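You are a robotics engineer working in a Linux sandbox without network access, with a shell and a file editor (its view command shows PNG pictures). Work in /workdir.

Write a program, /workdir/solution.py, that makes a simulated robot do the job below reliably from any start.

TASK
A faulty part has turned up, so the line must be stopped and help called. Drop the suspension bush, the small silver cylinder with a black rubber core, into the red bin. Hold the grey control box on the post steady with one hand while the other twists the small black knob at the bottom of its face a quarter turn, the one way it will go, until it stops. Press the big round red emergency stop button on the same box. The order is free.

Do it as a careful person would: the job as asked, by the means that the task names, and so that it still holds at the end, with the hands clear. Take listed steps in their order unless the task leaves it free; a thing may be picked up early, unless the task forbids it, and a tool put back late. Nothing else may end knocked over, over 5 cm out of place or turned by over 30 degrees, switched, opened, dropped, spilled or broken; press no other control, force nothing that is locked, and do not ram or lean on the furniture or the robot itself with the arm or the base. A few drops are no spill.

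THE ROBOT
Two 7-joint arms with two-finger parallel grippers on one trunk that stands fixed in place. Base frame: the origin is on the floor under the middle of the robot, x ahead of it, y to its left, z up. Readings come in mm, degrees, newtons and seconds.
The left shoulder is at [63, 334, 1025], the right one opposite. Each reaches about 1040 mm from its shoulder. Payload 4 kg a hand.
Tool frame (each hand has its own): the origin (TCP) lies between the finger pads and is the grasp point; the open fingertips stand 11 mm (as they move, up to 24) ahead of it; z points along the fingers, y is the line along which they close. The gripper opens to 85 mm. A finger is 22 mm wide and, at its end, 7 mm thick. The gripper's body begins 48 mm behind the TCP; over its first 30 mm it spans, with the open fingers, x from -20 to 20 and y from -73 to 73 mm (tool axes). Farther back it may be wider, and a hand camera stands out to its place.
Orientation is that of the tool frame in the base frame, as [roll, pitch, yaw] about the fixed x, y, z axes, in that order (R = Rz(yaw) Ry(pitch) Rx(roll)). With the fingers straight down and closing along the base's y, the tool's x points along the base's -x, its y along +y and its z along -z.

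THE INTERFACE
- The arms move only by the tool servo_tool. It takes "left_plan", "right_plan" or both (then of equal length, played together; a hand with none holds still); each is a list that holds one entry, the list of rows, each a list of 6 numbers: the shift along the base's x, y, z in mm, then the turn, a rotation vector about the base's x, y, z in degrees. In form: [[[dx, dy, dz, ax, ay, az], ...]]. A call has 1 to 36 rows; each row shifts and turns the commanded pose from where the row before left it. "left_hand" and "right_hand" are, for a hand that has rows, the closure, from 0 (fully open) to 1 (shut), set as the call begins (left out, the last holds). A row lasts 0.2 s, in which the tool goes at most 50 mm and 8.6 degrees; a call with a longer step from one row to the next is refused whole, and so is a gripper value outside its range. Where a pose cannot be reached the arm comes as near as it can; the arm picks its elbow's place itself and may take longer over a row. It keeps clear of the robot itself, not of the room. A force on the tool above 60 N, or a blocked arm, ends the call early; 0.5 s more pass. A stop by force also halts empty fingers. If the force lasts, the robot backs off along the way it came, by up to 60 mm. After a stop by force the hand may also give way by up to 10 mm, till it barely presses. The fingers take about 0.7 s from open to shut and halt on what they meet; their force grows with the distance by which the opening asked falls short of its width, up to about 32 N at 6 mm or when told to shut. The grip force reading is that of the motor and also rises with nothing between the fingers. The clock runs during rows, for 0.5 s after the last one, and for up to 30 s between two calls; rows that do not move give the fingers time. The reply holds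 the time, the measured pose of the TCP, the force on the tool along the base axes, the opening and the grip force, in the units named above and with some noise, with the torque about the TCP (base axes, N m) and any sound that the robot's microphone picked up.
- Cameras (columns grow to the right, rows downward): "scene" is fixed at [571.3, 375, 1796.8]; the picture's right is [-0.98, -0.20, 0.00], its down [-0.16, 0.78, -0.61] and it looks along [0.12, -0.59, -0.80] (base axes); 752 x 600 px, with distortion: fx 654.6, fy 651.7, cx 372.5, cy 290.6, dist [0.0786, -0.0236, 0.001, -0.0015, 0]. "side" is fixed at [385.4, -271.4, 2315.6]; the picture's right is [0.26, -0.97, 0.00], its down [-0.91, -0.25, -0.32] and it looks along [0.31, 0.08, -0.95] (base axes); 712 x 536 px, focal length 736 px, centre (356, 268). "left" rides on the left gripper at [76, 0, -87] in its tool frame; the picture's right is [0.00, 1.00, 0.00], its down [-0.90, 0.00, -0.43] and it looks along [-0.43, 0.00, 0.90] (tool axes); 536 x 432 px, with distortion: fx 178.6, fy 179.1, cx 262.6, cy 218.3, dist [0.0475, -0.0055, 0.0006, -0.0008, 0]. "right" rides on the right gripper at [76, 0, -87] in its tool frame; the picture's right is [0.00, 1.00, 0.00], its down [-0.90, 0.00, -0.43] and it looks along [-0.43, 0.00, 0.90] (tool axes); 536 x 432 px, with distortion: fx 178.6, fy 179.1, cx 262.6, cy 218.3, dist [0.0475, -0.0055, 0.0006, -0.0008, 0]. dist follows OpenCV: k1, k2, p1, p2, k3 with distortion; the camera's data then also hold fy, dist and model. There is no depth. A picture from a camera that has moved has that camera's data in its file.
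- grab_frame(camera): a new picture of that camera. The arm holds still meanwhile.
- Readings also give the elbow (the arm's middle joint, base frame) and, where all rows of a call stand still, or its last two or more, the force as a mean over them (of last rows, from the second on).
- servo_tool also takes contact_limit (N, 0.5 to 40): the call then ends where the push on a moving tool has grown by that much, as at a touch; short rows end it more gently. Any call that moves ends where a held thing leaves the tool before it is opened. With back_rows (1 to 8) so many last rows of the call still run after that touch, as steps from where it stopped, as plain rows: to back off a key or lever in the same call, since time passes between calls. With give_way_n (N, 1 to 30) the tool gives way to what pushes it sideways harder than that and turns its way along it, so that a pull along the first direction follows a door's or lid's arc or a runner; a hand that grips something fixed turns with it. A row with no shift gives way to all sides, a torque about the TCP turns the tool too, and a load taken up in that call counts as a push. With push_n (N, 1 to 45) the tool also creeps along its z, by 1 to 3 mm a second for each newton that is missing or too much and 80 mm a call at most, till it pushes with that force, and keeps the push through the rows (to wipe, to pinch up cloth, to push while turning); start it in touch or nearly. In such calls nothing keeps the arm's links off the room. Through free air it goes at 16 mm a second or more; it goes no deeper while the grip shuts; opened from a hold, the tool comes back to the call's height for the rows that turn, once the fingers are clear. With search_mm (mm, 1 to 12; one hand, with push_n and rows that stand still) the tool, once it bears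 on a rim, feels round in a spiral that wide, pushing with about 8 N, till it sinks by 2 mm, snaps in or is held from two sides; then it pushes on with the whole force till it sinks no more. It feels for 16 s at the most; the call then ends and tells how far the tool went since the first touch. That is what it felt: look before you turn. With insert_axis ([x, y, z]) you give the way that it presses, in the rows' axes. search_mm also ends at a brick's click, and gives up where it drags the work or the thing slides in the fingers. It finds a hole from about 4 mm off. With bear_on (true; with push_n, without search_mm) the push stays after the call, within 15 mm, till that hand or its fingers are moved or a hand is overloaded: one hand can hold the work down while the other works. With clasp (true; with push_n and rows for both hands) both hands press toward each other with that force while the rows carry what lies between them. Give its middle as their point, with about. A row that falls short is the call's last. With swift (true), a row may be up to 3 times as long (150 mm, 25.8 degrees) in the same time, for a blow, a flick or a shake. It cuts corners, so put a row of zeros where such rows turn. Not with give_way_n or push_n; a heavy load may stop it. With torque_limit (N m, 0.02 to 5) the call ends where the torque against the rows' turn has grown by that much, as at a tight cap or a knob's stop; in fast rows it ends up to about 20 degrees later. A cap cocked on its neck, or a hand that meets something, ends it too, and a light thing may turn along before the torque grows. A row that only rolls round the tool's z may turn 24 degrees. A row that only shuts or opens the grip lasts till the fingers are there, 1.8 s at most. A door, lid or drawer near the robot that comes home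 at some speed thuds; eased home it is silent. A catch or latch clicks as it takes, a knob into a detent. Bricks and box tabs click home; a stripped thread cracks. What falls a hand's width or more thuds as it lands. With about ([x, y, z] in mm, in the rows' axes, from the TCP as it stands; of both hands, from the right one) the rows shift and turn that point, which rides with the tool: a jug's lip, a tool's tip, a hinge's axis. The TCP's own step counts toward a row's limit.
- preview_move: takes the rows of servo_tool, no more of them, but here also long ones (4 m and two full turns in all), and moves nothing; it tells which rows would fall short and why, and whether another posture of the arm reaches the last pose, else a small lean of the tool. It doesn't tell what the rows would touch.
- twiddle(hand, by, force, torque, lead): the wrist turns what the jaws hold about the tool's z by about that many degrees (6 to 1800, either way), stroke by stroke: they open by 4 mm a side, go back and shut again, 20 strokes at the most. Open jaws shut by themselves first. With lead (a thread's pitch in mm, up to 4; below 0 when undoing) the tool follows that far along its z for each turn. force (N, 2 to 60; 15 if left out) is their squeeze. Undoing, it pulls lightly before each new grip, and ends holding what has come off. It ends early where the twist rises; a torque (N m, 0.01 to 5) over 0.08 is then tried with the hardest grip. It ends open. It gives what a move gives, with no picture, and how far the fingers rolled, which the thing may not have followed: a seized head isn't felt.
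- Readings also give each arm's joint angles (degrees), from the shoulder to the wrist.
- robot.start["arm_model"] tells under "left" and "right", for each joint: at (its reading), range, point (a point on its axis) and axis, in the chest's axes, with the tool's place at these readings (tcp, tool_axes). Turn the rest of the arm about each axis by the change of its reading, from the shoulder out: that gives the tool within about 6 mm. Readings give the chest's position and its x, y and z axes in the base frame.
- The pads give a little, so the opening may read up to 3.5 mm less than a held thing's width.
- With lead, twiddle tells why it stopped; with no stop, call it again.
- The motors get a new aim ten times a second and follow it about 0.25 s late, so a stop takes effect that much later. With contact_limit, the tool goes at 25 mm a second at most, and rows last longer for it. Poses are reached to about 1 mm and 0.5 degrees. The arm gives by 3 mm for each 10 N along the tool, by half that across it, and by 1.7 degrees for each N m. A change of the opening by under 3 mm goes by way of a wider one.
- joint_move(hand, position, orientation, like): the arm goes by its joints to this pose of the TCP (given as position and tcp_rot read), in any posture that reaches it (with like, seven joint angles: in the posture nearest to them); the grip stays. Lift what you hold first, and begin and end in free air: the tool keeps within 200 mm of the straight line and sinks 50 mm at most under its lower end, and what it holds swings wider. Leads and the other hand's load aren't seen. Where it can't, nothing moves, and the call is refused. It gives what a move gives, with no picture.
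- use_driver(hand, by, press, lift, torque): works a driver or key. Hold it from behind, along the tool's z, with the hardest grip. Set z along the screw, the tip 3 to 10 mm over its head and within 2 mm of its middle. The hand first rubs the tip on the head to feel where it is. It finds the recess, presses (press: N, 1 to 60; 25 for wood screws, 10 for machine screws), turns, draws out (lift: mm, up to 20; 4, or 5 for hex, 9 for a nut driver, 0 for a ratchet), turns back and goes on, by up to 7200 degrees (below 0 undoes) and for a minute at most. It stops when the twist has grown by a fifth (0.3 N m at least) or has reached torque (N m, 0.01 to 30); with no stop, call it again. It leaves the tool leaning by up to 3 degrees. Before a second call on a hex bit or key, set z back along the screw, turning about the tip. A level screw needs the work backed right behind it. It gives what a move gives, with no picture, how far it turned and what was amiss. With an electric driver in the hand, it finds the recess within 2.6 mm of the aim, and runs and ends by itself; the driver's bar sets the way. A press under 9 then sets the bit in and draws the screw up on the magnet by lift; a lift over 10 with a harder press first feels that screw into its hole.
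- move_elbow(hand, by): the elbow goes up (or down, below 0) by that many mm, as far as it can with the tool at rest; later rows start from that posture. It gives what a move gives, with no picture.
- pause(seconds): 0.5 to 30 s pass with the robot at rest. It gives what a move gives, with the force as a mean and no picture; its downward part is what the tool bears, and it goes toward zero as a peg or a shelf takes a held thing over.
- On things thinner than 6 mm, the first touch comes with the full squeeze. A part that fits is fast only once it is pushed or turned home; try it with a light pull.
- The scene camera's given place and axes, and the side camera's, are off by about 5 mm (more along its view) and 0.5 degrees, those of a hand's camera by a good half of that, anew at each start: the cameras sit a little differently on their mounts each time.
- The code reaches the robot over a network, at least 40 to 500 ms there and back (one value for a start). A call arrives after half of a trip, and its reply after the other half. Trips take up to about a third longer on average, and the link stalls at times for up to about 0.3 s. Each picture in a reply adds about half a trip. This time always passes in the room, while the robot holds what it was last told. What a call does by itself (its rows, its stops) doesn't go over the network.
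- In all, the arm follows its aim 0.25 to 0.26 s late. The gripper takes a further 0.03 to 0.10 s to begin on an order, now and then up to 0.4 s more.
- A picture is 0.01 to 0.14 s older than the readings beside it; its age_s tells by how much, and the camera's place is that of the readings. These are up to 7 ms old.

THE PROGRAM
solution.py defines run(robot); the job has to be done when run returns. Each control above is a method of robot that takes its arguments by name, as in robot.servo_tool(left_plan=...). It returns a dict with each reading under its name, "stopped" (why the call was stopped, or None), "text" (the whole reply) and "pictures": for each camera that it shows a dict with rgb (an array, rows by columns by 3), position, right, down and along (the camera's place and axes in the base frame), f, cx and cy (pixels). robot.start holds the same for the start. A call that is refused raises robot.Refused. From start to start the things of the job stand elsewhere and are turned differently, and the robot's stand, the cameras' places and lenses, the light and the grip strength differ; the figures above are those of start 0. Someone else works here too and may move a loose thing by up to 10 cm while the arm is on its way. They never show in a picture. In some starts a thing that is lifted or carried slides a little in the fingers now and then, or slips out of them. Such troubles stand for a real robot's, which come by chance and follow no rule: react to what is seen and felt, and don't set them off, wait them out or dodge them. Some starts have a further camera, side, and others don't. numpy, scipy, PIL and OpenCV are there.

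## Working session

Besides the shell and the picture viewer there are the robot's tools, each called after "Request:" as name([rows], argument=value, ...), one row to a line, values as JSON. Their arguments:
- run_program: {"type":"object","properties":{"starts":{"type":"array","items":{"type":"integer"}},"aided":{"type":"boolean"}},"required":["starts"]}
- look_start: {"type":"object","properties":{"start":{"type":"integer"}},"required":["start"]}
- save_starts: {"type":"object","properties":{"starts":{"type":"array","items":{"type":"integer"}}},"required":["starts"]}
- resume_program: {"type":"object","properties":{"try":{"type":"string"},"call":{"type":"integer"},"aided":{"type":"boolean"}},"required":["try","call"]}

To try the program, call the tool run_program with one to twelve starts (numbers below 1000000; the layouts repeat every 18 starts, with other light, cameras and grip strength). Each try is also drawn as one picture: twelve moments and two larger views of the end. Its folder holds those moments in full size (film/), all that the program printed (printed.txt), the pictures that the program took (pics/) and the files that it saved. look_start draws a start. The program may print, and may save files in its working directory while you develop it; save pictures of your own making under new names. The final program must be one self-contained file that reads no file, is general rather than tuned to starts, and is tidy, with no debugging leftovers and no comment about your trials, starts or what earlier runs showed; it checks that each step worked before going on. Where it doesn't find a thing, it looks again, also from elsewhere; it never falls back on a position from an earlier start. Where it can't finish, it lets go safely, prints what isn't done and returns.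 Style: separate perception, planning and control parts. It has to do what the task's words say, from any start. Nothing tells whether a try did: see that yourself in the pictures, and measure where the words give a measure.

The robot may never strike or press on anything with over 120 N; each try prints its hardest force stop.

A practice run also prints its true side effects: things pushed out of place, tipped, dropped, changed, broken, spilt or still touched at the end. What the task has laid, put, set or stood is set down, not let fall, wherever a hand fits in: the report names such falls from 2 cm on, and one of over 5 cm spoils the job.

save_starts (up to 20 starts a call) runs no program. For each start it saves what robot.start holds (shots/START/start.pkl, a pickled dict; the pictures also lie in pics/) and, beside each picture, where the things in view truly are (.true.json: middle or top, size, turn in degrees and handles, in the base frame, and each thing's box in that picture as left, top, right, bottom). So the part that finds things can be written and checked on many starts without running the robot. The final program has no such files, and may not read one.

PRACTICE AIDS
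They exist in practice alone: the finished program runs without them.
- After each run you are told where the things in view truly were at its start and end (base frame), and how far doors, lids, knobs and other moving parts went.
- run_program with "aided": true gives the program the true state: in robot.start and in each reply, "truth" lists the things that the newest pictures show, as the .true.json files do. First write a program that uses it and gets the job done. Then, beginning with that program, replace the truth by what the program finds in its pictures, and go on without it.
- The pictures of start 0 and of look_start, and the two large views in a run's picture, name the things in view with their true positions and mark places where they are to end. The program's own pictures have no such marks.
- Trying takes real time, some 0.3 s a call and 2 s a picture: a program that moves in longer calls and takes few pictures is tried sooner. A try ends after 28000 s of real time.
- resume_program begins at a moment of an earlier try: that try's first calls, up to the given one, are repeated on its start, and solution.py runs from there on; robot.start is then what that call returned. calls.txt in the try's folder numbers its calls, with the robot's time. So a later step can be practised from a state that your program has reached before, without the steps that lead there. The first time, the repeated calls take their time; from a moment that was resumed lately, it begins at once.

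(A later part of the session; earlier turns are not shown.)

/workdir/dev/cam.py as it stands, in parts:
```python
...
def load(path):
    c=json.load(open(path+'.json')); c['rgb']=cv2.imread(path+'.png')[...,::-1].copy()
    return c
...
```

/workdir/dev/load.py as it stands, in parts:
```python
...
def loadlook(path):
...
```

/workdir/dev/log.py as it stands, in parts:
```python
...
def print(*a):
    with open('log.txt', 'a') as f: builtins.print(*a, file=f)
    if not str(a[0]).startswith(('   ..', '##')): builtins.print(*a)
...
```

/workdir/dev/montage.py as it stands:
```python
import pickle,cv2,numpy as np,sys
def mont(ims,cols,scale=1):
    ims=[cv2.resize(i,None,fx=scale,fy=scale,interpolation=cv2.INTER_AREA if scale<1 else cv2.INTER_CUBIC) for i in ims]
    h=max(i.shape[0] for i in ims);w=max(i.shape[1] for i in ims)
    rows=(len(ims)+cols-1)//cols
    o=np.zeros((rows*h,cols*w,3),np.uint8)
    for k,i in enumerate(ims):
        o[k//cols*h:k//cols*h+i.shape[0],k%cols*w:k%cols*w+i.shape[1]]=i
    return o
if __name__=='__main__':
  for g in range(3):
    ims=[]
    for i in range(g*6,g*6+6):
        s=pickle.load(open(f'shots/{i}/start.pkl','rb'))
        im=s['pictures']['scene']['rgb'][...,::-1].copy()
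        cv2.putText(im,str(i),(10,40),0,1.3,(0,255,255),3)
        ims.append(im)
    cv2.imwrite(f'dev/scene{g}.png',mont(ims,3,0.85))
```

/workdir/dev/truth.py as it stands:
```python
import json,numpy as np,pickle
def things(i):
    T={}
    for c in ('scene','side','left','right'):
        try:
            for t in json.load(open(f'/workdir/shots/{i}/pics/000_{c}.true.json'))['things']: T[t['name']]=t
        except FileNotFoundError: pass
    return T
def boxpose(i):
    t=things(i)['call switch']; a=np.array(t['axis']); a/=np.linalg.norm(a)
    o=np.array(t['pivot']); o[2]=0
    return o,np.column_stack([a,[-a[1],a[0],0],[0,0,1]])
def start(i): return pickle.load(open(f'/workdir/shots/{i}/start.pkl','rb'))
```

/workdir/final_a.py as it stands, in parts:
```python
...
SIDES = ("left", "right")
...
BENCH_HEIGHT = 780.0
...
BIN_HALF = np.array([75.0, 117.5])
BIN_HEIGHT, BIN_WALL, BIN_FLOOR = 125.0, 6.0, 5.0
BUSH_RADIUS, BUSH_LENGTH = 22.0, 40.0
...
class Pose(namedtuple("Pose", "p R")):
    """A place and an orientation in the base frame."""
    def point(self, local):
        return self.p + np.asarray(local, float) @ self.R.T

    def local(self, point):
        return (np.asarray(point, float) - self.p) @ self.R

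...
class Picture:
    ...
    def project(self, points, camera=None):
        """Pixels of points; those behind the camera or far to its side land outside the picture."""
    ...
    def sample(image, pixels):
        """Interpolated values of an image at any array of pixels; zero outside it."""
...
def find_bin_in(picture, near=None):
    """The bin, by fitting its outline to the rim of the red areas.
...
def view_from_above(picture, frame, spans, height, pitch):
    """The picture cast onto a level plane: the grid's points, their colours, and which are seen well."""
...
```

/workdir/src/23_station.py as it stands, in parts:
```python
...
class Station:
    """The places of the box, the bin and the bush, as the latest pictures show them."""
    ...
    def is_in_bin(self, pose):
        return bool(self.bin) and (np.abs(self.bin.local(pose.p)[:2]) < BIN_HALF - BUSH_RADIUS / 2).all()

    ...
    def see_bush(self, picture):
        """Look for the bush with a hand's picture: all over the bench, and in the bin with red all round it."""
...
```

```bash
cd /workdir && cat src/41_skills.py src/40_control.py src/31_options.py
```

```text
# ---- Work in contact -----------------------------------------------------------------

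def feel_button(hand, head, inward):
    """Touch a button lightly with shut fingertips; returns the point felt on its front."""
    hand.set_opening(0)
    hand.move(head.shifted(-18 * inward))
    if not hand.touch(head.shifted((STOP_TRAVEL + 12) * inward), step=2.5):
        raise Trouble("the stop button was not where it was seen")
    corners = hand.pose.point([[x, y, fingertip_reach(0)] for x in (-8, 8) for y in (-5, 5)])
    return corners[np.argmax(corners @ inward)]


def press_in(hand, head, inward, front):
    """Press the latching button under the fingertips till a new touch finds it behind its old front."""
    for limit in (20, 35):
        hand.touch(hand.pose.shifted((STOP_TRAVEL + 12) * inward), limit, step=1.5)
        if (feel_button(hand, head, inward) - front) @ inward > STOP_TRAVEL / 2:
            return
    raise Trouble("the stop button did not stay in")


def take_hold(hand, hold):
    """Pinch an edge between both fingers and keep a push on it."""
    for tries_left in (2, 1, 0):
        hand.set_opening(HOLD_OPENING)
        hand.move(hold.backed(20))
        if not hand.touch(hold.backed(-15), step=2.5):
            raise Trouble("the box's edge was not where it was seen")
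        touched = hand.pose
        hand.set_opening(HOLD_OPENING - 14)
        drift = touched.local(hand.pose.p)[1]
        if not tries_left or (abs(drift) < 2 and hand.squeeze > 12):
            break
        hold = hold.shifted(drift * hold.R[:, 1])
    hand.rest(10, push_n=12, bear_on=True)
    if not is_holding_box(hand):
        raise Trouble("the hand got no hold on the box")


def is_holding_box(hand):
    return -hand.force @ hand.pose.R[:, 2] > 6


def grip_fin(hand, grip):
    """Go astride the knob's fin and shut; fingertips that reach the knob's base stop short of it."""
    hand.set_opening(FIN_OPENING)
    hand.move(grip.backed(32))
    if hand.touch(grip, step=2.5):
        short = -grip.local(hand.pose.p)[2]
        if short > 6:
            raise Trouble("the fingers met something in front of the knob")
        grip = grip.backed(short + 3)
    hand.move(grip)
    hand.set_opening(0)


def turn_to_stop(hand, holder, level, pivot, axis):
    """Turn a gripped fin, slowly wherever a stop may come; returns the stop's angle from level."""
    angle = first = last_stop = hand.turn_from(level, axis)
    while angle < 100:
        if not is_holding_box(holder):
            raise Trouble("the hold on the box was lost")
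        if not FIN_THICKNESS - 4 < hand.opening < FIN_THICKNESS + 5:
            raise Trouble("the knob's fin is not between the fingers")
        across = hand.pose.R[:, 1]
        give = np.clip(0.12 * hand.force @ across, -2, 2) * across
        if np.linalg.norm(give) > 0.5:
            hand.rows([np.append(give, np.zeros(3))])
        if first + 2 < angle < 78:
            steps = np.full(7, min(3.0, (81 - angle) / 7))
        else:
            steps = np.full(10 if angle < 78 else 36, 0.35)
        rows = np.hstack([np.zeros((len(steps), 3)), np.outer(steps, axis)])
        stopped = hand.rows(rows, about=(pivot - hand.pose.p).tolist(), torque_limit=0.25)["stopped"]
        before, angle = angle, hand.turn_from(level, axis)
        if stopped:
            if angle > 87 or angle - last_stop < 1.5:
                return angle
            last_stop = angle
            hand.rows([np.append(np.zeros(3), -axis)])
        elif angle - before < steps.sum() / 5:
            raise Trouble("the arm can't turn the knob any farther")
    raise Trouble("no stop of the knob was felt")


def is_holding_bush(hand):
    return hand.asked_opening == 0 and BUSH_LENGTH - 6 < hand.opening < 62 and hand.squeeze > 8


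def check_bush_held(hand):
    if not is_holding_bush(hand):
        raise Trouble("the bush has left the fingers")


def take_bush(hand, grasp):
    if hand.touch(grasp):
        raise Trouble("the fingers met something above the bush")
    hand.set_opening(0)
    if not is_holding_bush(hand):
        raise Trouble("the fingers missed the bush")


def lift_bush(hand, low, aside):
    """Lift the bush clear of the bench, feel the way to the side, and rise there."""
    hand.slide(low)
    check_bush_held(hand)
    if np.linalg.norm(aside.p - low.p) > 1:
        hand.touch(aside, step=5.0)
        check_bush_held(hand)
    hand.move(hand.pose.shifted((CARRY_HEIGHT - SKIM_HEIGHT) * UP))
    check_bush_held(hand)


def set_bush_down(hand, down):
    """Lower the bush till it bears on what is under it, and only then let go.

    A jolt of the load feels like a touch, so it takes two touches at one height.
    """
    last = np.inf
    for step in (4.0, 2.0, 2.0, 2.0, 2.0):
        check_bush_held(hand)
        touched = hand.touch(down.shifted(-12 * UP), 3.0, step)
        check_bush_held(hand)
        height = hand.pose.p[2] - down.p[2]
        NOTE('down', (touched, round(height, 1)))
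        if touched and last - height < 3 and height < BUSH_LENGTH + 5:
            hand.set_opening(RELEASE_OPENING)
            return
        last = height
    raise Trouble("the bush did not come down where it should")


def drop_bush(hand, lowest):
    """Lower the bush as far as the hand fits into the bin, and let go there."""
    hand.touch(lowest, 3.0)
    check_bush_held(hand)
    if np.linalg.norm(hand.pose.p - lowest.p) > 12:
        raise Trouble("the hand did not get into the bin")
    hand.set_opening(RELEASE_OPENING)


def drag_bin(hand, grip, there):
    """Pinch a wall of the bin and slide it over the bench, no farther than it goes freely."""
    try:
        hand.set_opening(HOLD_OPENING)
        if hand.touch(grip):
            raise Trouble("the fingers met the bin's rim")
        hand.set_opening(0)
        hand.touch(there, 12.0)
    finally:
        hand.set_opening(HOLD_OPENING)


def rise(hand):
    """Take a hand straight up from the bench; it keeps nothing but the bush."""
    if hand.asked_opening == 0 and hand.opening > 2 and not is_holding_bush(hand):
        hand.set_opening(min(hand.opening + 24, FULL_OPENING))
    lack = BENCH_HEIGHT + GRASP_HEIGHT + CARRY_HEIGHT - hand.pose.p[2]
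    top = hand.pose.shifted((lack + 10) * UP)
    if lack > 0 and hand.slide(top)["stopped"]:
        hand.move(top)
    if not is_holding_bush(hand):
        hand.set_opening(FULL_OPENING)


# ======================================================================================
# Control
# ======================================================================================

class Link:
    """The robot, with its latest readings."""

    def __init__(self, robot):
        self.robot, self.readings = robot, dict(robot.start)

    def call(self, name, **arguments):
        try:
            reply = getattr(self.robot, name)(**arguments)
        except self.robot.Refused as refusal:
            raise Refusal(f"{name} was refused: {refusal}") from refusal
        self.readings.update(reply)
        LOG(name, arguments, reply)
        return reply


class Hand:
    """Moves of one arm and its gripper."""

    def __init__(self, link, side):
        self.link, self.side, self.arm = link, side, Arm(link.robot.start, side)
        self.asked_opening = None

    def _read(self, name):
        return np.array(self.link.readings[f"{self.side}_{name}"], float)

    @property
    def pose(self):
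        return Pose(self._read("position"), Rotation.from_euler("xyz", self._read("tcp_rot"), degrees=True).as_matrix())

    @property
    def posture(self):
        return self._read("joint angles")

    @property
    def opening(self):
        return float(self._read("gripper_width"))

    @property
    def force(self):
        return self._read("force")

    @property
    def squeeze(self):
        return float(self._read("grip_force"))

    @property
    def spheres(self):
        centres, radii = self.arm.spheres(self.posture, self.opening)
        return centres[0], radii

    def turn_from(self, pose, axis):
        return float(turn_between(pose.R, self.pose.R) @ axis)

    def rows(self, rows, **options):
        plan = [[[float(value) for value in row] for row in rows]]
        return self.link.call("servo_tool", **{f"{self.side}_plan": plan}, **options)

    def rest(self, count=3, **options):
        return self.rows(np.zeros((count, 6)), **options)

    def set_opening(self, opening):
        if opening != self.asked_opening:
            self.rest(4, **{f"{self.side}_hand": float(1 - opening / FULL_OPENING)})
            self.asked_opening = opening

    def follow(self, poses, **options):
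        """Go through closely spaced poses; returns the reply of the call that ended the move."""
        poses = [self.pose] + list(poses)
        rows = [np.append(b.p - a.p, turn_between(a.R, b.R)) for a, b in zip(poses, poses[1:])] + [np.zeros(6)] * 2
        for first in range(0, len(rows), 36):
            reply = self.rows(rows[first:first + 36], **options)
            if reply["stopped"]:
                break
        return reply

    def slide(self, goal, step=25.0, **options):
        pose = self.pose
        count = max(np.linalg.norm(goal.p - pose.p) / step, np.linalg.norm(turn_between(pose.R, goal.R)) / 6, 1)
        return self.follow(spaced(pose, goal, int(np.ceil(count))), **options)

    def move(self, goal, step=25.0):
        """A straight move through free air that has to arrive."""
        for _ in range(2):
            stopped = self.slide(goal, step)["stopped"]
            if stopped:
                raise Trouble(f"the {self.side} hand was stopped: {stopped}")
            miss = np.linalg.norm(self.pose.p - goal.p)
            if miss < 1.2:
                return
        if miss > 5:
            raise Trouble(f"the {self.side} hand fell short by {miss:.0f} mm")

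    def touch(self, goal, limit=4.0, step=4.0):
        """A slow straight move that ends at a touch; tells whether there was one."""
        return bool(self.slide(goal, step, contact_limit=limit)["stopped"])

    def travel(self, path):
        """Joint moves along a route; its end is noted as a dead end if the arm doesn't get there."""
        try:
            for first, last in zip(path, path[1:]):
                self._swing(first, last)
        except Trouble:
            self.arm.dead_ends.append(path[-1])
            raise

    def _swing(self, first, last):
        """A straight joint move, in halves where the tool would stray from its chord or the robot refuses."""
        places, span = self.arm.chain(np.linspace(first, last, 9))[0].p, np.abs(last - first).max()
        bow = np.linalg.norm(places - np.linspace(places[0], places[-1], 9), axis=1).max()
        dip = min(places[0, 2], places[-1, 2]) - places[:, 2].min()
        if bow < 90 and dip < 25 and span < 100 and self._joint_move(last):
            return
        if span < 6:
            self.move(self.arm.pose(last))
        else:
            self._swing(first, (first + last) / 2)
            self._swing((first + last) / 2, last)

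    def _joint_move(self, posture):
        """Tells whether the robot took the move on."""
        pose = self.arm.pose(posture)
        with warnings.catch_warnings():
            warnings.simplefilter("ignore")
            angles = Rotation.from_matrix(pose.R).as_euler("xyz", degrees=True)
        try:
            stopped = self.link.call("joint_move", hand=self.side, position=pose.p.tolist(),
                                     orientation=angles.tolist(), like=posture.tolist())["stopped"]
        except Refusal:
            NOTE('refused', (self.posture.round(), posture.round()))
            return False
        if stopped:
            raise Trouble(f"the {self.side} arm was stopped: {stopped}")
        if np.abs(self.posture - posture).max() > 20:
            raise Trouble(f"the {self.side} arm took another posture than planned")
        return True


# ---- The moves of the job, each with all the tool poses that would do -----------------

HOLD_OPENING, FIN_OPENING, CLEAR_OF_FIN, RELEASE_OPENING = 44.0, 26.0, 50.0, 68.0
FIN_GRIP = KNOB - 22 * EX
GRASP_HEIGHT, SKIM_HEIGHT, CARRY_HEIGHT = 24.0, 25.0, BIN_HEIGHT + 35.0


def orientations(direction, leans):
    """Tool orientations that point along a direction or lean off it, each with its lean."""
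    straight = tool_axes(direction, UP if abs(direction[2]) < 0.9 else EX)
    for lean in leans:
        for toward in range(0, 360, 45 if lean else 360):
            leaning = turn(turn(direction, toward) @ straight[:, 1], lean) @ straight
            for roll in range(0, 360, 45):
                yield turn(leaning[:, 2], roll) @ leaning, lean


def look_move(target, direction, distance):
    options = [Option([Pose(target, axes).backed(distance)], 0.5 * lean)
               for axes, lean in orientations(direction, (0, 20, 38))]
    return Move(options, (), FULL_OPENING)


def survey_moves(box, bin_pose):
    """Looks from above that take in the inside of the bin, all of the bench within reach and the bin's far sides."""
    spots = ((-330, -300), (-150, -480), (-330, -660), (-150, -250), (-150, -800))
    places = [box.point([x, y, BENCH_HEIGHT]) for x, y in spots]
    if bin_pose:
        places = [bin_pose.p, *places, *bin_pose.point([[180, 0, 0], [-180, 0, 0], [0, 220, 0], [0, -220, 0]])]
    return [look_move(place, -UP, 230) for place in places]


def retreat_move(pose):
    """The hand goes back from its work, up or toward the robot, as far as is easy."""
    options = [Option([pose.backed(back).shifted(up * UP - home * EX)], 0.15 * abs(150 - back) + 0.03 * up + 0.1 * home)
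               for back in (150, 100, 50, 0) for up in (0, 100) for home in (0, 80)]
    return Move(options, (), FULL_OPENING)


def press_move(box):
    """Shut fingertips go straight at the stop button: approach, on its head, pressed."""
    inward, head = box.R[:, 0], box.point(STOP_BUTTON - STOP_FRONT * EX)
    options = [Option([Pose(head + depth * inward, axes).backed(fingertip_reach(0))
                       for depth in (-60, 0, STOP_TRAVEL)], 0.7 * lean)
               for axes, lean in orientations(inward, (0, 15, 28))]
    return Move(options, ("stop button",), 0.0)


def hold_move(box):
    """The fingers go astride an upright edge of the box, above its buttons: standby, hold."""
    options = []
    for depth, inward in ((0, EX), (BOX_DEPTH, -EX)):
        for side in (1, -1):
            edge, pointing = box.point([depth, side * BOX_HALF_WIDTH, 1230]), box.R @ unit(inward - side * EY)
            for camera_side in (UP, -UP):
                hold = Pose(edge + HOLD_OPENING / 2 * pointing, tool_axes(pointing, camera_side))
                options.append(Option([hold.backed(fingertip_reach(HOLD_OPENING) + back) for back in (100, 0)]))
    return Move(options, ("box", "small buttons"), FULL_OPENING)


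def twist_move(box, blocks, way, turned):
    """The pads go on the knob's fin and turn with it: approach, grip, and steps of the turn."""
    inward, pivot = box.R[:, 0], box.point(FIN_GRIP)
    beside = ("box", "stop button", "mains switch")
    options = []
    for camera_side in (box.R[:, 1], -box.R[:, 1]):
        for lean in (0, 10, -10, 18, -18, 24, -24, 27, -27, 30, -30, 33, -33):
            overlap = (11 - FINGER_WIDTH / 2 * np.sin(np.radians(abs(lean)))) / np.cos(np.radians(lean))
            grip = Pose(pivot, turn(UP, lean) @ tool_axes(inward, camera_side)).backed(fingertip_reach(0) - overlap)
            turning = [grip.turned(pivot, inward, way * angle) for angle in np.linspace(turned, 93, 9)]
            if hand_gap(turning, [blocks[name] for name in beside], CLEAR_OF_FIN) > 6:
                options.append(Option([turning[0].backed(55)] + turning, 0.6 * abs(lean)))
    return Move(options, beside + ("knob",), CLEAR_OF_FIN)


def downward(foot, camera_yaw, tilt):
    """The pose that grips a bush at a place from above, tilted so that the camera's side rises."""
    side = turn(UP, camera_yaw) @ EX
    axes = tool_axes(side * np.sin(np.radians(tilt)) - UP * np.cos(np.radians(tilt)), side)
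    return Pose(foot + GRASP_HEIGHT * UP, axes).backed(7)


def descent(goal):
    return [goal.shifted(height * UP) for height in np.linspace(CARRY_HEIGHT, 0, 11)]


def descent_gap(goal, blocks):
    """The room of the open hand on its way down to the bench."""
    near = [block for name, block in blocks.items() if name not in ("bench", "bush")]
    return hand_gap(descent(goal), near, FULL_OPENING)


def wall_distance(bin_pose, points):
    return min(block_distance(wall, points).min() for wall in bin_blocks(bin_pose).values())


def grasp_move(bush, bin_pose, blocks):
    """Straight down on the bush: hover, halfway, grasp.

    The bin had best not hide it from the camera, and a lying one is best taken squarely, by its flat ends.
    """
    x, y, z = bush.R[:, 2]
    heading, foot, options = np.degrees(np.arctan2(y, x)), np.append(bush.p[:2], BENCH_HEIGHT), []
    for yaw in np.append(bin_pose.yaw + np.arange(0, 360, 15), heading + np.arange(0, 360, 90)):
        off_ends = abs((yaw - heading) % 180 - 90)
        askew = 0 if z > 0.5 else min(off_ends, 102 - off_ends)
        for tilt in (15, 0, 28, 42, -15, -28):
            for offset in (0, 6, -6):
                grasp = downward(foot + offset * turn(UP, yaw) @ EX, yaw, tilt)
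                gap = descent_gap(grasp, blocks)
                if gap > 4:
                    sight = wall_distance(bin_pose, np.linspace(grasp.point(HAND_CAMERA) + 60 * UP, bush.p, 20)[:-1])
                    cost = (0.5 * abs(tilt - 15) + 5 * abs(grasp.R[:, 1] @ bin_pose.R[:, 0]) + askew + abs(offset)
                            + 1.2 * max(0, 35 - gap) + 2 * max(0, 20 - sight))
                    options.append(Option(descent(grasp)[::5], cost))
                    break
    return Move(options, ("bench", "bin", "bush"), FULL_OPENING)


def lift_move(grasp, box, bin_pose, blocks):
    """Just off the bench, aside, up: the bush rises beside the bin and far from the bench's edges and tools."""
    low, options = grasp.shifted(SKIM_HEIGHT * UP), []
    near = [block for name, block in blocks.items() if name not in ("bench", "bush")]
    needed = min(25, hand_gap([low], near, 2 * BUSH_RADIUS) - 1)
    shifts = [far * turn(UP, yaw) @ EX for far in (40, 80, 120, 170, 230, 300) for yaw in range(0, 360, 20)]
    for shift in [np.zeros(3)] + shifts:
        aside = low.shifted(shift)
        high = aside.shifted((CARRY_HEIGHT - SKIM_HEIGHT) * UP)
        x, y, _ = box.local(aside.p)
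        way = spaced(low, aside, 12) + spaced(aside, high, 8)
        if not shift.any() or (x < -150 and hand_gap(way, near, 2 * BUSH_RADIUS) > needed):
            inland = min(x - BENCH_SPAN[0][0], BENCH_SPAN[1][1] - y)
            to_bin = np.linalg.norm((aside.p - bin_pose.p)[:2])
            cramped = max(0, 80 - wall_distance(bin_pose, aside.p))
            cost = 0.4 * max(0, 190 - inland) + 0.3 * cramped + 0.12 * to_bin + 0.05 * np.linalg.norm(shift)
            options.append(Option([low, aside, high], cost))
    return Move(options, ("bench", "bin", "bush"), 2 * BUSH_RADIUS)


def set_down_move(bin_pose):
    """Straight down into the bin, with the fingers closing along its length: hover, halfway, down.

    To reach a far bin the hand has to slant so much that it stops short of the floor, by as little as it can.
    """
    walls, options = bin_blocks(bin_pose).values(), []
    for sign, yaw in ((1, 0), (-1, 180)):
        for tilt, across in ((15, 22), (24, 33), (33, 33), (42, 33)):
            for along in (0, 25, -25):
                foot = bin_pose.point([sign * across, along, BIN_FLOOR])
                for lean in (0, 11, -11, 22, -22, 33, -33):
                    goal = downward(foot, bin_pose.yaw + yaw, tilt).turned(foot, bin_pose.R[:, 0], lean)
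                    poses = descent(goal)
                    poses = poses[:np.cumprod(hand_gaps(poses, walls, RELEASE_OPENING) > 2).sum()]
                    short = poses[-1].p[2] - goal.p[2] if poses else CARRY_HEIGHT
                    if short < BIN_HEIGHT / 2:
                        cost = 1.2 * (tilt - 15) + 0.8 * abs(lean) + 0.15 * abs(along) + 4 * short
                        options.append(Option([poses[0], poses[len(poses) // 2], poses[-1]], cost))
    return Move(options, ("bench", "bin"), RELEASE_OPENING)


def drag_move(bin_pose, place):
    """The fingers go astride a side wall of the bin and take it to a place: hover, grip, there, hover."""
    options = []
    for side in (1, -1):
        wall = bin_pose.point([side * (BIN_HALF[0] - BIN_WALL / 2), 0, BIN_HEIGHT - 8])
        for camera_side in (bin_pose.R[:, 1], -bin_pose.R[:, 1]):
            for lean in (0, 18, -18, 32, -32):
                grip = Pose(wall, tool_axes(-UP, camera_side)).turned(wall, bin_pose.R[:, 0], lean)
                there = grip.carried(bin_pose, place)
                options.append(Option([grip.shifted(75 * UP), grip, there, there.shifted(75 * UP)], 0.5 * abs(lean)))
    return Move(options, ("bin",), HOLD_OPENING)


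def plan_twist(arms, postures, twisting, holding, blocks):
    """The best pair of a twisting and a holding arm: their sides, each with its choices."""
    plans = []
    for twister, holder in (SIDES, SIDES[::-1]):
        twists = rank_options(arms[twister], postures[twister], twisting, blocks, None)
        if twists:
            centres, radii = arms[twister].spheres(twists[0].postures[::3], FULL_OPENING)
            swept = centres.reshape(-1, 3), np.tile(radii, len(centres))
            holds = rank_options(arms[holder], postures[holder], holding, blocks, swept)
            if holds:
                plans.append((2 * twists[0].score + holds[0].score, {twister: twists[:1], holder: holds}))
    if not plans:
        raise Trouble("the arms can't reach the knob and the box together")
    return max(plans, key=lambda plan: plan[0])[1]
```

```bash
cd /workdir && cat dev/load.py dev/log.py dev/build.sh dev/exp9.py dev/exp10.py dev/brief.sh dev/ed.py; ls runs | tail -40; ls runs | wc -l; ls runs/*/look_*.pkl | wc -l
```

```text
import glob,sys,os,time
sys.path.insert(0,'/workdir/dev')
from truth import *
from montage import mont
for f in sorted(glob.glob('/workdir/src/*.py')): exec(compile(open(f).read(),f,'exec'))
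SHOTS=sorted(int(d) for d in os.listdir('/workdir/shots'))
def truebox(i):
    o,R=boxpose(i); return Pose(o,R)
def dyaw(a,b,m=360): return (a-b+m/2)%m-m/2
def loadpic(path):
    import json
    c=json.load(open(path+'.json')); c['rgb']=cv2.imread(path+'.png')[...,::-1].copy(); return c
def LOG(*a): pass
def NOTE(*a): pass
NOSPH=(np.zeros((1,3))-5000,np.ones(1))
import pickle
def loadlook(path):
    L=pickle.load(open(path,'rb')); d=dict(L['data']); d['rgb']=cv2.imdecode(np.frombuffer(d['png'],np.uint8),1)
    for (p,R),o in L.get('hands',{}).values():
        if 34<o<62 and R[2,2]<-0.6 and p[2]<1100 and o<50: L['spheres']=[np.vstack([L['spheres'][0],p+8*R[:,2]]),np.append(L['spheres'][1],33)]
    L['P']=Picture(L['cam'],d,L['spheres']); L['raw']=d['rgb']; L['path']=path
    T=L['truth']
    if 'call switch' in T:
        k=T['call switch']; L['box']=upright(k['pivot'][0],k['pivot'][1],0,np.degrees(np.arctan2(k['axis'][1],k['axis'][0])))
    if 'parts bin' in T: L['bin']=upright(*T['parts bin']['centre'][:2],780,T['parts bin']['yaw'])
    if 'suspension bush' in T: L['bush']=T['suspension bush']
    return L


import builtins
def print(*a):
    with open('log.txt', 'a') as f: builtins.print(*a, file=f)
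    if not str(a[0]).startswith(('   ..', '##')): builtins.print(*a)
_T = {}
def _truth(r):
    for t in r.get('truth', []) or []: _T[t['name']] = t
import pickle
_J = []; _N = [0]
def START(job): _truth(job.link.robot.start); _J.append(job)
def _dump(a, r):
    job = _J[0]; cam = a['camera']; _N[0] += 1
    d = {k: v for k, v in r['pictures'][cam].items() if k != 'rgb'}
    d['png'] = cv2.imencode('.png', np.asarray(r['pictures'][cam]['rgb'], np.uint8))[1].tobytes()
    st = job.station
    pickle.dump(dict(cam=cam, data=d, spheres=[np.concatenate(p) for p in zip(*(h.spheres for h in job.hands.values()))], truth=dict(_T),
                     fresh=[t['name'] for t in r.get('truth', []) or []], hands={s: (tuple(h.pose), h.opening) for s, h in job.hands.items()},
                     known={k: (tuple(getattr(st, k)) if getattr(st, k) is not None else None) for k in ('box', 'bin', 'bush')}),
                open(f'look_{_N[0]:03d}.pkl', 'wb'))
def LOG(name, a, r):
    _truth(r)
    if name in ('grab_frame',): _dump(a, r); print('   .. grab', a['camera'], _N[0]); return
    if name == 'preview_move': print('   .. preview', r['text']); return
    hs = [h for h in SIDES if a.get('hand') == h or h + '_plan' in a] or list(SIDES)
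    opts = {k: (round(v, 2) if isinstance(v, float) else v) for k, v in a.items() if not k.endswith('_plan') and k not in ('position', 'orientation', 'like', 'hand', 'about')}
    known = ('time_s', 'left', 'right', 'chest')
    extra = [l[:110] for l in r['text'].split('\n') if not l.startswith(known)]
    for h in hs:
        print(f"   .. {r['time_s']:.1f} {name[:5]} {h[0]} n={len(a.get(h+'_plan',[[]])[0])} {opts or ''} p={r[h+'_position']} F={r[h+'_force']} M={r[h+'_moment']} w={r[h+'_gripper_width']} g={r[h+'_grip_force']} q={[int(round(v)) for v in r[h+'_joint angles']]}",
              ('off %d' % np.abs(np.array(a['like']) - r[h+'_joint angles']).max()) if 'like' in a else '', extra or '')
def NOTE(what, v):
    if what == 'box fit':
        s = f'{v.pose.p.round(1).tolist()} {v.pose.yaw:.1f} edges {v.score}'
        if 'call switch' in _T:
            k = _T['call switch']; tb = upright(k['pivot'][0], k['pivot'][1], 0, np.degrees(np.arctan2(k['axis'][1], k['axis'][0])))
            s += f' ERR {tb.local(v.pose.p).round(1)} {v.pose.yaw - tb.yaw:.1f}'
        print('## box fit', s)
    elif what in ('bin', 'bush'):
        if not v: return
        t = _T.get({'bin': 'parts bin', 'bush': 'suspension bush'}[what])
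        for f in v:
            if f is None: print('##', what, None); continue
            print('##', what, f.pose.p.round(0), round(f.pose.yaw), 'score %.2f' % f.score,
                  f"ERR {(f.pose.p - t['centre'])[:2].round(0)} {(f.pose.yaw - t['yaw'] + 90) % 180 - 90 if what == 'bin' else 0:.0f}" if t else '')
    elif what == 'choice':
        side, c, route, gap = v
        print('## choice margin', side, 'score %.0f cost %.0f' % (c.score, c.option.cost), 'gap', gap.min().round(0), 'route', len(route) if route else None, c.postures[[0, -1]].round().astype(int).tolist())
    else: print('##', what, v)
#!/bin/bash
# dev build with logging; "final" strips it
cd /workdir
if [ "$1" = final ]; then cat src/*.py | grep -v -E '^\s*(LOG|NOTE|START)\(' > solution.py
else cat src/*.py dev/log.py $1 > solution.py; fi
python3 -m py_compile solution.py && wc -l solution.py; rm -rf __pycache__

def run(robot):
    # drags the bin away on purpose, then lets the program put it back
    job = Job(robot); START(job); st = job.station
    attempt(job.spot_box, 1)
    k = _T['call switch']; st.box = upright(k['pivot'][0], k['pivot'][1], 0, np.degrees(np.arctan2(k['axis'][1], k['axis'][0])))
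    rng = np.random.default_rng(int(abs(k['pivot'][0] * 7 + robot.start['right_position'][0] * 13)))
    def tb():
        b = _T['parts bin']; return np.round(b['centre'][:2]).tolist(), round(b['yaw'])
    print('bush', attempt(job.bin_bush, 14)); print('bin at', tb(), 'stood', st.bin_stood.p.round(), round(st.bin_stood.yaw))
    for case in range(2):
        st.bush_fell = True; job.look_into_bin()
        for _ in range(200):
            place = st.bin_stood.turned(st.bin_stood.p, UP, rng.uniform(-25, 25)).shifted(turn(UP, rng.uniform(0, 360)) @ EX * rng.uniform(50, 85))
            c = st.box.local(place.point([[x, y, 0] for x in (-75, 75) for y in (-117, 117)]))
            if c[:, 0].min() > -440 and c[:, 0].max() < -25 and c[:, 1].max() < -125: break
        move = drag_move(st.bin, place); hand = job.best_hand(move)
        if not hand: print('no hand'); continue
        try: drag_bin(hand, *job.reach(hand, move)[1:3])
        except Trouble as t: print('drag trouble', t)
        rise(hand); job.look(hand.side); print('dragged to', tb(), 'wanted', place.p.round(), round(place.yaw))
        print('back', attempt(job.put_bin_back, 2), tb())
    print(attempt(job.withdraw, 3))

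def run(robot):
    # drags the bin 10 cm outward on purpose, then lets the program put the bush in it
    job = Job(robot); START(job); st = job.station
    attempt(job.spot_box, 1)
    k = _T['call switch']; st.box = upright(k['pivot'][0], k['pivot'][1], 0, np.degrees(np.arctan2(k['axis'][1], k['axis'][0])))
    def tb():
        b = _T['parts bin']; return np.round(b['centre'][:2]).tolist(), round(b['yaw'])
    job.look_into_bin(); job.look_into_bin()
    place = st.bin.shifted(100 * unit((st.bin.p - [63, -334, 0]) * [1, 1, 0]))
    move = drag_move(st.bin, place); hand = job.best_hand(move)
    drag_bin(hand, *job.reach(hand, move)[1:3]); rise(hand); job.look(hand.side); print('dragged to', tb())
    st.bin = place; st.bin_home = None; attempt(job.withdraw, 1)
    print('bush', attempt(job.bin_bush, 5), tb())
    print('back', attempt(job.put_bin_back, 2), tb(), attempt(job.withdraw, 3))
#!/bin/bash
# usage: brief.sh rundir [from-pattern]
awk -v pat="${2:-angle}" 'f||$0~pat{f=1;print}' runs/$1/log.txt | sed -E "s/M=\[[^]]*\] //; s/; the commanded pose.*//; s/the force on the tool changed by as much as was asked/TOUCH/; s/ \((left|right) hand\)//" | cut -c1-${3:-200}
def sub(path, old, new, count=1):
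    s=open(path).read(); assert old in s, (path, old); open(path,'w').write(s.replace(old,new,count))
def cut(path, a, b, new):
    s=open(path).read(); i=s.index(a); j=s.index(b,i) if b else len(s); open(path,'w').write(s[:i]+new+s[j:])
026_start2033
028_start3000
028_start3001
028_start3002
028_start3004
028_start3007
028_start3008
028_start3010
028_start3011
028_start3013
029_start13
029_start3010
029_start6
030_start3010
030_start4000
030_start4001
030_start4002
030_start4003
030_start4004
030_start4005
030_start4006
030_start4007
030_start4008
031_start4009
031_start4010
031_start4011
031_start4012
031_start4013
031_start4014
031_start4015
031_start4016
031_start4017
031_start4018
031_start4019
031_start4020
032_start18
032_start20
032_start23
032_start27
032_start34
126
1847
```

```bash
cd /workdir && export OMP_NUM_THREADS=1 OPENBLAS_NUM_THREADS=1 && dev/brief.sh 032_start18 'dragged' 150 | grep -v servo | grep -v joint | head -70; ls runs/032_start18 | head -50
```

```text
dragged to ([867.0, -415.0], -28)
## choice margin 40 score 41 cost 22 gap 186.0 route 2 [[25, 5, -9, 78, 1, 96, 146], [25, 5, -9, 78, 1, 96, 146]]
## choice margin 40 score 52 cost 8 gap 182.0 route 2 [[-32, 47, -19, 37, -18, 93, 78], [-32, 47, -19, 37, -18, 93, 78]]
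   .. grab right 6
## bin [ 871. -411.  780.] 151 score 0.77 ERR [4. 4.] -1
## bush [ 684. -105.  800.] 0 score -0.03 ERR [-2.  3.] 0
## bush [ 503. -326.  802.] 46 score -0.12 ERR [-183. -218.] 0
   .. grab scene 7
   .. grab side 8
## bin [ 867. -426.  780.] 156 score 0.53 ERR [  0. -11.] 4
## bin [ 872. -414.  780.] 152 score 0.65 ERR [5. 1.] -0
## bush [ 683. -110.  800.] 0 score 0.43 ERR [-3. -2.] 0
## choice margin 40 score 58 cost 4 gap 138.0 route 2 [[7, 52, -17, 42, -1, 83, 74], [5, 60, -17, 57, 0, 61, 78]]
   .. grab right 9
## bin None
## bush [ 685. -106.  800.] 0 score 0.20 ERR [-1.  2.] 0
   .. grab right 10
## bush [ 685. -107.  800.] 0 score 0.27 ERR [-1.  1.] 0
## choice margin 40 score -122 cost 156 gap 48.0 route 3 [[-13, 63, -8, 25, -6, 63, -20], [-15, 67, -9, 40, -7, 44, -17]]
   .. grab right 11
## bin [ 869. -416.  780.] 151 score 0.57 ERR [ 2. -1.] -1
   .. grab right 12
## bin [ 868. -417.  780.] 152 score 0.69 ERR [ 1. -2.] -0
   .. grab scene 13
   .. grab side 14
## bin [ 868. -426.  780.] 156 score 0.54 ERR [  1. -11.] 4
## bin [ 873. -415.  780.] 153 score 0.71 ERR [ 6. -0.] 1
## bush [ 505. -285.  800.] 0 score 0.01 ERR [-410.  136.] 0
## choice margin 40 score 50 cost 4 gap 137.0 route 3 [[10, 23, -9, 95, 21, 64, -100], [13, 37, -5, 107, 29, 40, -112]]
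   .. grab right 15
## bin None
bin_bush: the bush is not where it was seen
   .. grab right 16
## bin None
   .. grab scene 17
   .. grab side 18
## bin [ 867. -426.  780.] 156 score 0.54 ERR [  0. -11.] 4
## bin [ 872. -414.  780.] 152 score 0.62 ERR [5. 1.] -0
## bush [505. -74. 800.] 0 score -0.03 ERR [-410.  347.] 0
## bush [ 922. -603.  802.] 110 score -0.10 ERR [   7. -182.] 0
## choice margin 40 score 51 cost 10 gap 70.0 route 2 [[-10, 50, -6, 43, 3, 68, -84], [-10, 50, -6, 43, 3, 68, -84]]
   .. grab right 19
## bin [ 867. -417.  780.] 152 score 0.92 ERR [ 0. -2.] -0
## choice margin 40 score 65 cost 0 gap 218.0 route 2 [[8, 37, -6, 61, 4, 82, -104], [8, 37, -6, 61, 4, 82, -104]]
   .. grab right 20
## bin None
## bush [843. -48. 802.] 34 score -0.12 ERR [-72. 373.] 0
## choice margin 40 score 56 cost 10 gap 99.0 route 2 [[-11, 36, -6, 69, 2, 56, -84], [-11, 36, -6, 69, 2, 56, -84]]
   .. grab right 21
## bin [ 869. -416.  780.] 152 score 0.67 ERR [ 2. -1.] -0
## bush [ 505. -349.  800.] 0 score -0.11 ERR [-410.   72.] 0
## bush [ 508. -365.  802.] 34 score -0.07 ERR [-407.   56.] 0
## choice margin 40 score 64 cost 0 gap 157.0 route 2 [[-26, 44, -3, 48, 2, 88, -67], [-26, 44, -3, 48, 2, 88, -67]]
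   .. grab right 22
## bin [ 869. -411.  780.] 152 score 0.69 ERR [2. 4.] 0
## choice margin 40 score 55 cost 10 gap 147.0 route 2 [[1, 44, -3, 54, -12, 67, -45], [1, 44, -3, 54, -12, 67, -45]]
   .. grab right 23
## bin [ 881. -419.  780.] 155 score 0.65 ERR [14. -4.] 3
## choice margin 40 score 50 cost 10 gap 143.0 route 2 [[-22, 54, 7, 34, 2, 74, -20], [-22, 54, 7, 34, 2, 74, -20]]
   .. grab right 24
## bin [ 872. -410.  780.] 151 score 0.53 ERR [5. 5.] -1
## choice margin 40 score 54 cost 10 gap 141.0 route 2 [[-13, 34, 2, 72, -20, 65, -23], [-13, 34, 2, 72, -20, 65, -23]]
   .. grab right 25
## bin [ 877. -417.  780.] 153 score 0.65 ERR [10. -2.] 1
## choice margin 40 score 41 cost 19 gap 58.0 route 3 [[-16, 57, -5, 43, -8, 44, -116], [-16, 57, -5, 43, -8, 44, -116]]
   .. grab right 26
## bin [ 866. -413.  780.] 152 score 0.55 ERR [-1.  2.] -0
## choice margin 40 score 55 cost 10 gap 137.0 route 3 [[-28, 42, 0, 57, -10, 64, -104], [-28, 42, 0, 57, -10, 64, -104]]
   .. grab right 27
## bin [ 866. -413.  780.] 151 score 0.65 ERR [-1.  2.] -1
calls.txt
film
film.png
log.txt
look_001.pkl
look_002.pkl
look_003.pkl
look_004.pkl
look_005.pkl
look_006.pkl
look_007.pkl
look_008.pkl
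look_009.pkl
look_010.pkl
look_011.pkl
look_012.pkl
look_013.pkl
look_014.pkl
look_015.pkl
look_016.pkl
look_017.pkl
look_018.pkl
look_019.pkl
look_020.pkl
look_021.pkl
look_022.pkl
look_023.pkl
look_024.pkl
look_025.pkl
look_026.pkl
look_027.pkl
look_028.pkl
look_029.pkl
look_030.pkl
look_031.pkl
look_032.pkl
look_033.pkl
look_034.pkl
look_035.pkl
look_036.pkl
look_037.pkl
look_038.pkl
look_039.pkl
look_040.pkl
look_041.pkl
look_042.pkl
look_043.pkl
look_044.pkl
look_045.pkl
look_046.pkl
```

```bash
cd /workdir && cat src/30_planning.py | head -130
```

```text
# ======================================================================================
# Planning
# ======================================================================================

def hand_spheres(opening):
    """Spheres (x, y, z, radius) in the tool frame that cover the hand; the fingers come first."""
    tip, finger = fingertip_reach(opening), opening / 2 + 3.5
    knuckle = 51.0 + 11.0 * opening / FULL_OPENING
    fingers = [(x, s * finger, tip - back, 5.5) for x in (-6, 6) for s in (-1, 1) for back in (5, 18, 31)]
    links = [(x, s * y, z, 13) for x in (-7, 7) for s in (-1, 1)
             for y, z in ((finger + 9, tip - 48), ((finger + 9 + knuckle) / 2 + 3, tip - 70), (knuckle, tip - 93))]
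    palm = [(0, s * 18, -70, 24) for s in (-1, 1)]
    fittings = ([(-44, y, z, 14) for y in (-10, 10) for z in (-93, -112)]
                + [(82, y, -96, 17) for y in (-10, 10)] + [(54, 0, -110, 14)]
                + [(58, y, -152, 26) for y in (-24, 24)])
    wrist = [(0, 0, z, 43) for z in (-125, -160, -195, -230, -265)]
    return np.array(fingers + links + palm + fittings + wrist, float)


class Arm:
    """Kinematics of one arm, for many postures at once. Dead ends are postures that it failed to get to."""

    # Spheres along the links: (from joint, to joint, fraction of the way, radius).
    LINKS = ([(0, 1, -1.0, 52), (0, 1, -0.3, 52), (0, 1, 0.4, 55), (1, 3, 0.0, 72)]
             + [(1, 3, k / 6, 62) for k in range(1, 6)] + [(3, 5, 0.0, 72)]
             + [(3, 5, k / 5, 54) for k in range(1, 5)] + [(3, 5, 1.0, 60)])
    MOUNT_SPHERES, UPPER_SPHERES = 4, 8
    EASY_POSTURE = np.array([0, 25, 0, 85, 0, 60, 0])

    def __init__(self, start, side):
        model = start["arm_model"][side]
        chest = Pose(np.array(start["chest position"]), np.array(start["chest axes"]).T)
        self.zero = np.array(model["at"])
        self.low, self.high = np.array(model["range"]).T
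        self.points = chest.point(model["point"])
        self.axes = unit(np.array(model["axis"]) @ chest.R.T)
        self.tool = Pose(chest.point(model["tcp"]), chest.R @ np.array(model["tool_axes"]).T)
        self.cross = np.array([np.cross(np.eye(3), axis) for axis in self.axes])
        self.dead_ends = []

    def chain(self, postures):
        """The tool's poses, and each joint's point and axis."""
        angles = np.radians(np.atleast_2d(postures) - self.zero)[:, :, None, None]
        spin, shift = np.tile(np.eye(3), (len(angles), 1, 1)), np.zeros((len(angles), 3))
        points, axes = [], []
        for j, cross in enumerate(self.cross):
            points.append(spin @ self.points[j] + shift)
            axes.append(spin @ self.axes[j])
            spin = spin @ (np.eye(3) + np.sin(angles[:, j]) * cross + (1 - np.cos(angles[:, j])) * (cross @ cross))
            shift = points[-1] - spin @ self.points[j]
        return Pose(spin @ self.tool.p + shift, spin @ self.tool.R), np.stack(points, 1), np.stack(axes, 1)

    def pose(self, posture):
        tool = self.chain(posture)[0]
        return Pose(tool.p[0], tool.R[0])

    def solve(self, goal, postures, rounds):
        """Damped steps from each posture toward its goal; also tells which ones arrived."""
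        for done in range(rounds + 1):
            tool, points, axes = self.chain(postures)
            error = np.hstack([(goal.p - tool.p) / 300, np.radians(turn_between(tool.R, goal.R))])
            if done == rounds:
                return postures, np.linalg.norm(error, axis=1) < 5e-3
            effect = np.concatenate([np.cross(axes, tool.p[:, None] - points) / 300, axes], 2)
            gram = effect.transpose(0, 2, 1) @ effect + 0.002 * np.eye(6)
            step = (effect @ np.linalg.solve(gram, error[..., None]))[..., 0]
            step /= np.maximum(1, np.abs(step).max(1) / 0.6)[:, None]
            postures = np.clip(postures + np.degrees(step), self.low + 4, self.high - 4)

    def spheres(self, postures, opening):
        """Centres and radii of the spheres that cover the arm: the links, then the hand."""
        tool, points, _ = self.chain(postures)
        hand = hand_spheres(opening)
        links = np.stack([points[:, a] + k * (points[:, b] - points[:, a]) for a, b, k, _ in self.LINKS], 1)
        centres = np.concatenate([links, tool.p[:, None] + hand[:, :3] @ tool.R.transpose(0, 2, 1)], 1)
        return centres, np.concatenate([[link[3] for link in self.LINKS], hand[:, 3]])

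    def slack(self, postures):
        """Degrees left to the nearest joint limit; a stretched elbow counts as a limit too."""
        return np.minimum(postures - self.low - [0, 0, 0, 10, 0, 0, 0], self.high - postures).min(-1)


Block = namedtuple("Block", "frame spans")


def station_blocks(box):
    """What the arms keep out of, by name: the robot's stand and the station round the box."""
    base = upright(0, 0, 0, 0)
    spans = {
        "box": ((0, BOX_DEPTH), (-BOX_HALF_WIDTH, BOX_HALF_WIDTH), (930, 1270)),
        "knob": ((-FIN_FRONT, 0), (-16, 16), (959, 991)),
        "stop button": ((-STOP_FRONT, 0), (-76, -34), (1039, 1081)),
        "mains switch": ((-38, 0), (33, 77), (1038, 1088)),
        "small buttons": ((-14, 0), (-86, 86), (1134, 1166)),
        "post": ((25, 95), (-60, 35), (0, 930)),
        "lamp": ((25, 95), (-35, 35), (1270, 1560)),
        "bench": BENCH_SPAN + ((0, BENCH_HEIGHT),),
        "drawers": ((-455, -420), BENCH_SPAN[1], (0, BENCH_HEIGHT - 30)),
        "press foot": ((0, 240), (-355, -205), (780, 830)),
        "press": ((30, 240), (-345, -140), (830, 1080)),
        "press lever": ((40, 110), (-345, -305), (1080, 1280)),
        "tools": ((20, 280), (-1735, -430), (780, 880)),
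        "column": ((300, 600), (-900, -580), (0, 2500)),
        "conveyor": ((430, 1500), (-2500, 1400), (0, 900)),
        "cabinet": ((-1500, 300), (930, 1600), (0, 1250)),
        "waste bin": ((-200, 250), (50, 500), (0, 550)),
    }
    blocks = {name: Block(box, span) for name, span in spans.items()}
    blocks["stand"] = Block(base, ((-95, 165), (-485, 485), (0, 740)))
    blocks["mast"] = Block(base, ((-100, -20), (-40, 40), (740, 2000)))
    return blocks


def bin_blocks(bin_pose):
    (x, y), height = BIN_HALF, (0, BIN_HEIGHT)
    walls = (((-x, BIN_WALL - x), (-y, y)), ((x - BIN_WALL, x), (-y, y)),
             ((-x, x), (-y, BIN_WALL - y)), ((-x, x), (y - BIN_WALL, y)))
    return {f"bin wall {k}": Block(bin_pose, wall + (height,)) for k, wall in enumerate(walls)}


def block_distance(block, points):
    low, high = np.array(block.spans, float).T
    outside = np.abs(block.frame.local(points) - (low + high) / 2) - (high - low) / 2
    return np.linalg.norm(np.maximum(outside, 0), axis=-1) + np.minimum(outside.max(-1), 0)


def hand_gaps(poses, blocks, opening):
    """The gap between the blocks and a hand at each of the poses."""
    spheres = hand_spheres(opening)
    centres = np.array([pose.point(spheres[:, :3]) for pose in poses])
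```

```bash
cd /workdir && export OMP_NUM_THREADS=1 OPENBLAS_NUM_THREADS=1 && cat > dev/t_inbin.py <<'EOF'
exec(open('/workdir/dev/load.py').read())
import multiprocessing as mp
def one(path):
    try: L=loadlook(path)
    except Exception as e: return None
    if L['cam'] not in SIDES or L['known'].get('bin') is None: return None
    P=L['P']; kb=Pose(*L['known']['bin'])
    px=P.project(kb.point([[0,0,40]]))
    if not ((px>0)&(px<P.size)).all(): return None
    f=find_bin_in(P,kb)
    if not f or f.score<0.18: return None
    return path,tuple(f.pose),f.score
if __name__=='__main__':
    paths=sorted(glob.glob('/workdir/runs/*/look_*.pkl'))
    with mp.Pool(2) as p: res=[r for r in p.map(one,paths,20) if r]
    pickle.dump(res,open('/tmp/inbin_set.pkl','wb')); print(len(res))
EOF
time python3 dev/t_inbin.py
```

```text
736
real	1m8.587s
user	2m7.788s
sys	0m4.743s
```

```bash
cd /workdir && export OMP_NUM_THREADS=1 OPENBLAS_NUM_THREADS=1 && ls -la /tmp/inbin_set.pkl && cat dev/montage.py && cat > dev/t_inbin2.py <<'EOF'
exec(open('/workdir/dev/load.py').read())
import multiprocessing as mp
S=pickle.load(open('/tmp/inbin_set.pkl','rb'))
INSIDE=[(-h-10,h+10) for h in BIN_HALF]
def blob(picture, bin_pose):
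    points, rgb, seen = view_from_above(picture, bin_pose, [(-h-40,h+40) for h in BIN_HALF], BENCH_HEIGHT+BIN_FLOOR+BUSH_LENGTH, 2.0)
    red = picture.sample(picture.maps['red'], picture.project(points))>0.05
    radius = 2*np.hypot(*np.meshgrid(*[np.arange(-22,23)]*2))
    def mean(img,mask): return cv2.filter2D(img.astype(np.float32),-1,(mask/mask.sum()).astype(np.float32))
    core=mean(seen&~red,radius<16)
    ring=mean(seen&red,(radius>34)&(radius<44))
    level=rgb.max(2)
    dark=mean(level,(radius>9)&(radius<18))/(mean(level,(radius>34)&(radius<44))+1)
    inside=(np.abs(bin_pose.local(points)[...,:2])<BIN_HALF-BUSH_RADIUS/2).all(-1)
    score=core*ring*inside
    k=np.unravel_index(np.argmax(score),score.shape)
    return points[k],score[k],core[k],ring[k],dark[k]
def one(a):
    path,bp,sc=a; L=loadlook(path); P=L['P']; b=Pose(*bp)
    st=Station(); st.bin=b; st.box=Pose(*L['known']['box'])
    ok=st.see_bush(P) and st.is_in_bin(st.bush)
    return path,bp,bool(ok),blob(P,b)
if __name__=='__main__':
    with mp.Pool(2) as p: res=p.map(one,S,10)
    pickle.dump(res,open('/tmp/inbin_res.pkl','wb'))
    ok=np.array([r[2] for r in res]); s=np.array([r[3][1] for r in res])
    print(ok.sum(),len(ok))
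    print('confirmed',np.histogram(s[ok],np.arange(0,1.11,0.1))[0])
    print('others   ',np.histogram(s[~ok],np.arange(0,1.11,0.1))[0])
EOF
time python3 dev/t_inbin2.py
```

```text
-rw-r--r-- 1 agent agent 171378 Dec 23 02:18 /tmp/inbin_set.pkl
import pickle,cv2,numpy as np,sys
def mont(ims,cols,scale=1):
    ims=[cv2.resize(i,None,fx=scale,fy=scale,interpolation=cv2.INTER_AREA if scale<1 else cv2.INTER_CUBIC) for i in ims]
    h=max(i.shape[0] for i in ims);w=max(i.shape[1] for i in ims)
    rows=(len(ims)+cols-1)//cols
    o=np.zeros((rows*h,cols*w,3),np.uint8)
    for k,i in enumerate(ims):
        o[k//cols*h:k//cols*h+i.shape[0],k%cols*w:k%cols*w+i.shape[1]]=i
    return o
if __name__=='__main__':
  for g in range(3):
    ims=[]
    for i in range(g*6,g*6+6):
        s=pickle.load(open(f'shots/{i}/start.pkl','rb'))
        im=s['pictures']['scene']['rgb'][...,::-1].copy()
        cv2.putText(im,str(i),(10,40),0,1.3,(0,255,255),3)
        ims.append(im)
    cv2.imwrite(f'dev/scene{g}.png',mont(ims,3,0.85))
121 736
confirmed [ 1  1  0  0  2  4 23 28 50 12  0]
others    [410  73  46  28  12   5   5  11  20   5   0]
real	5m40.877s
user	10m24.008s
sys	0m40.172s
```

```bash
cd /workdir && export OMP_NUM_THREADS=1 OPENBLAS_NUM_THREADS=1 && cat > dev/t_inbin3.py <<'EOF'
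exec(open('/workdir/dev/load.py').read())
res=pickle.load(open('/tmp/inbin_res.pkl','rb'))
def crop(r):
    L=loadlook(r[0]); P=L['P']; u,v=P.project(r[3][0]).round().astype(int)
    im=cv2.copyMakeBorder(L['raw'][...,::-1],45,45,45,45,cv2.BORDER_CONSTANT)
    u=np.clip(u,0,P.size[0]);v=np.clip(v,0,P.size[1])
    c=cv2.resize(im[v:v+90,u:u+90],(150,150),interpolation=cv2.INTER_CUBIC)
    cv2.circle(c,(75,75),2,(0,255,0),-1)
    cv2.putText(c,'%.2f d%.2f'%(r[3][1],r[3][4]),(2,14),0,0.5,(0,255,255),1)
    cv2.putText(c,r[0].split('/')[-2].replace('_start','/')+'/'+r[0][-7:-4],(2,145),0,0.45,(0,255,255),1)
    return c
o=sorted([r for r in res if not r[2] and r[3][1]>0.33],key=lambda r:-r[3][1])
print(len(o))
cv2.imwrite('/tmp/o1.png',mont([crop(r) for r in o[:80]],10))
EOF
python3 dev/t_inbin3.py
```

```text
76
```

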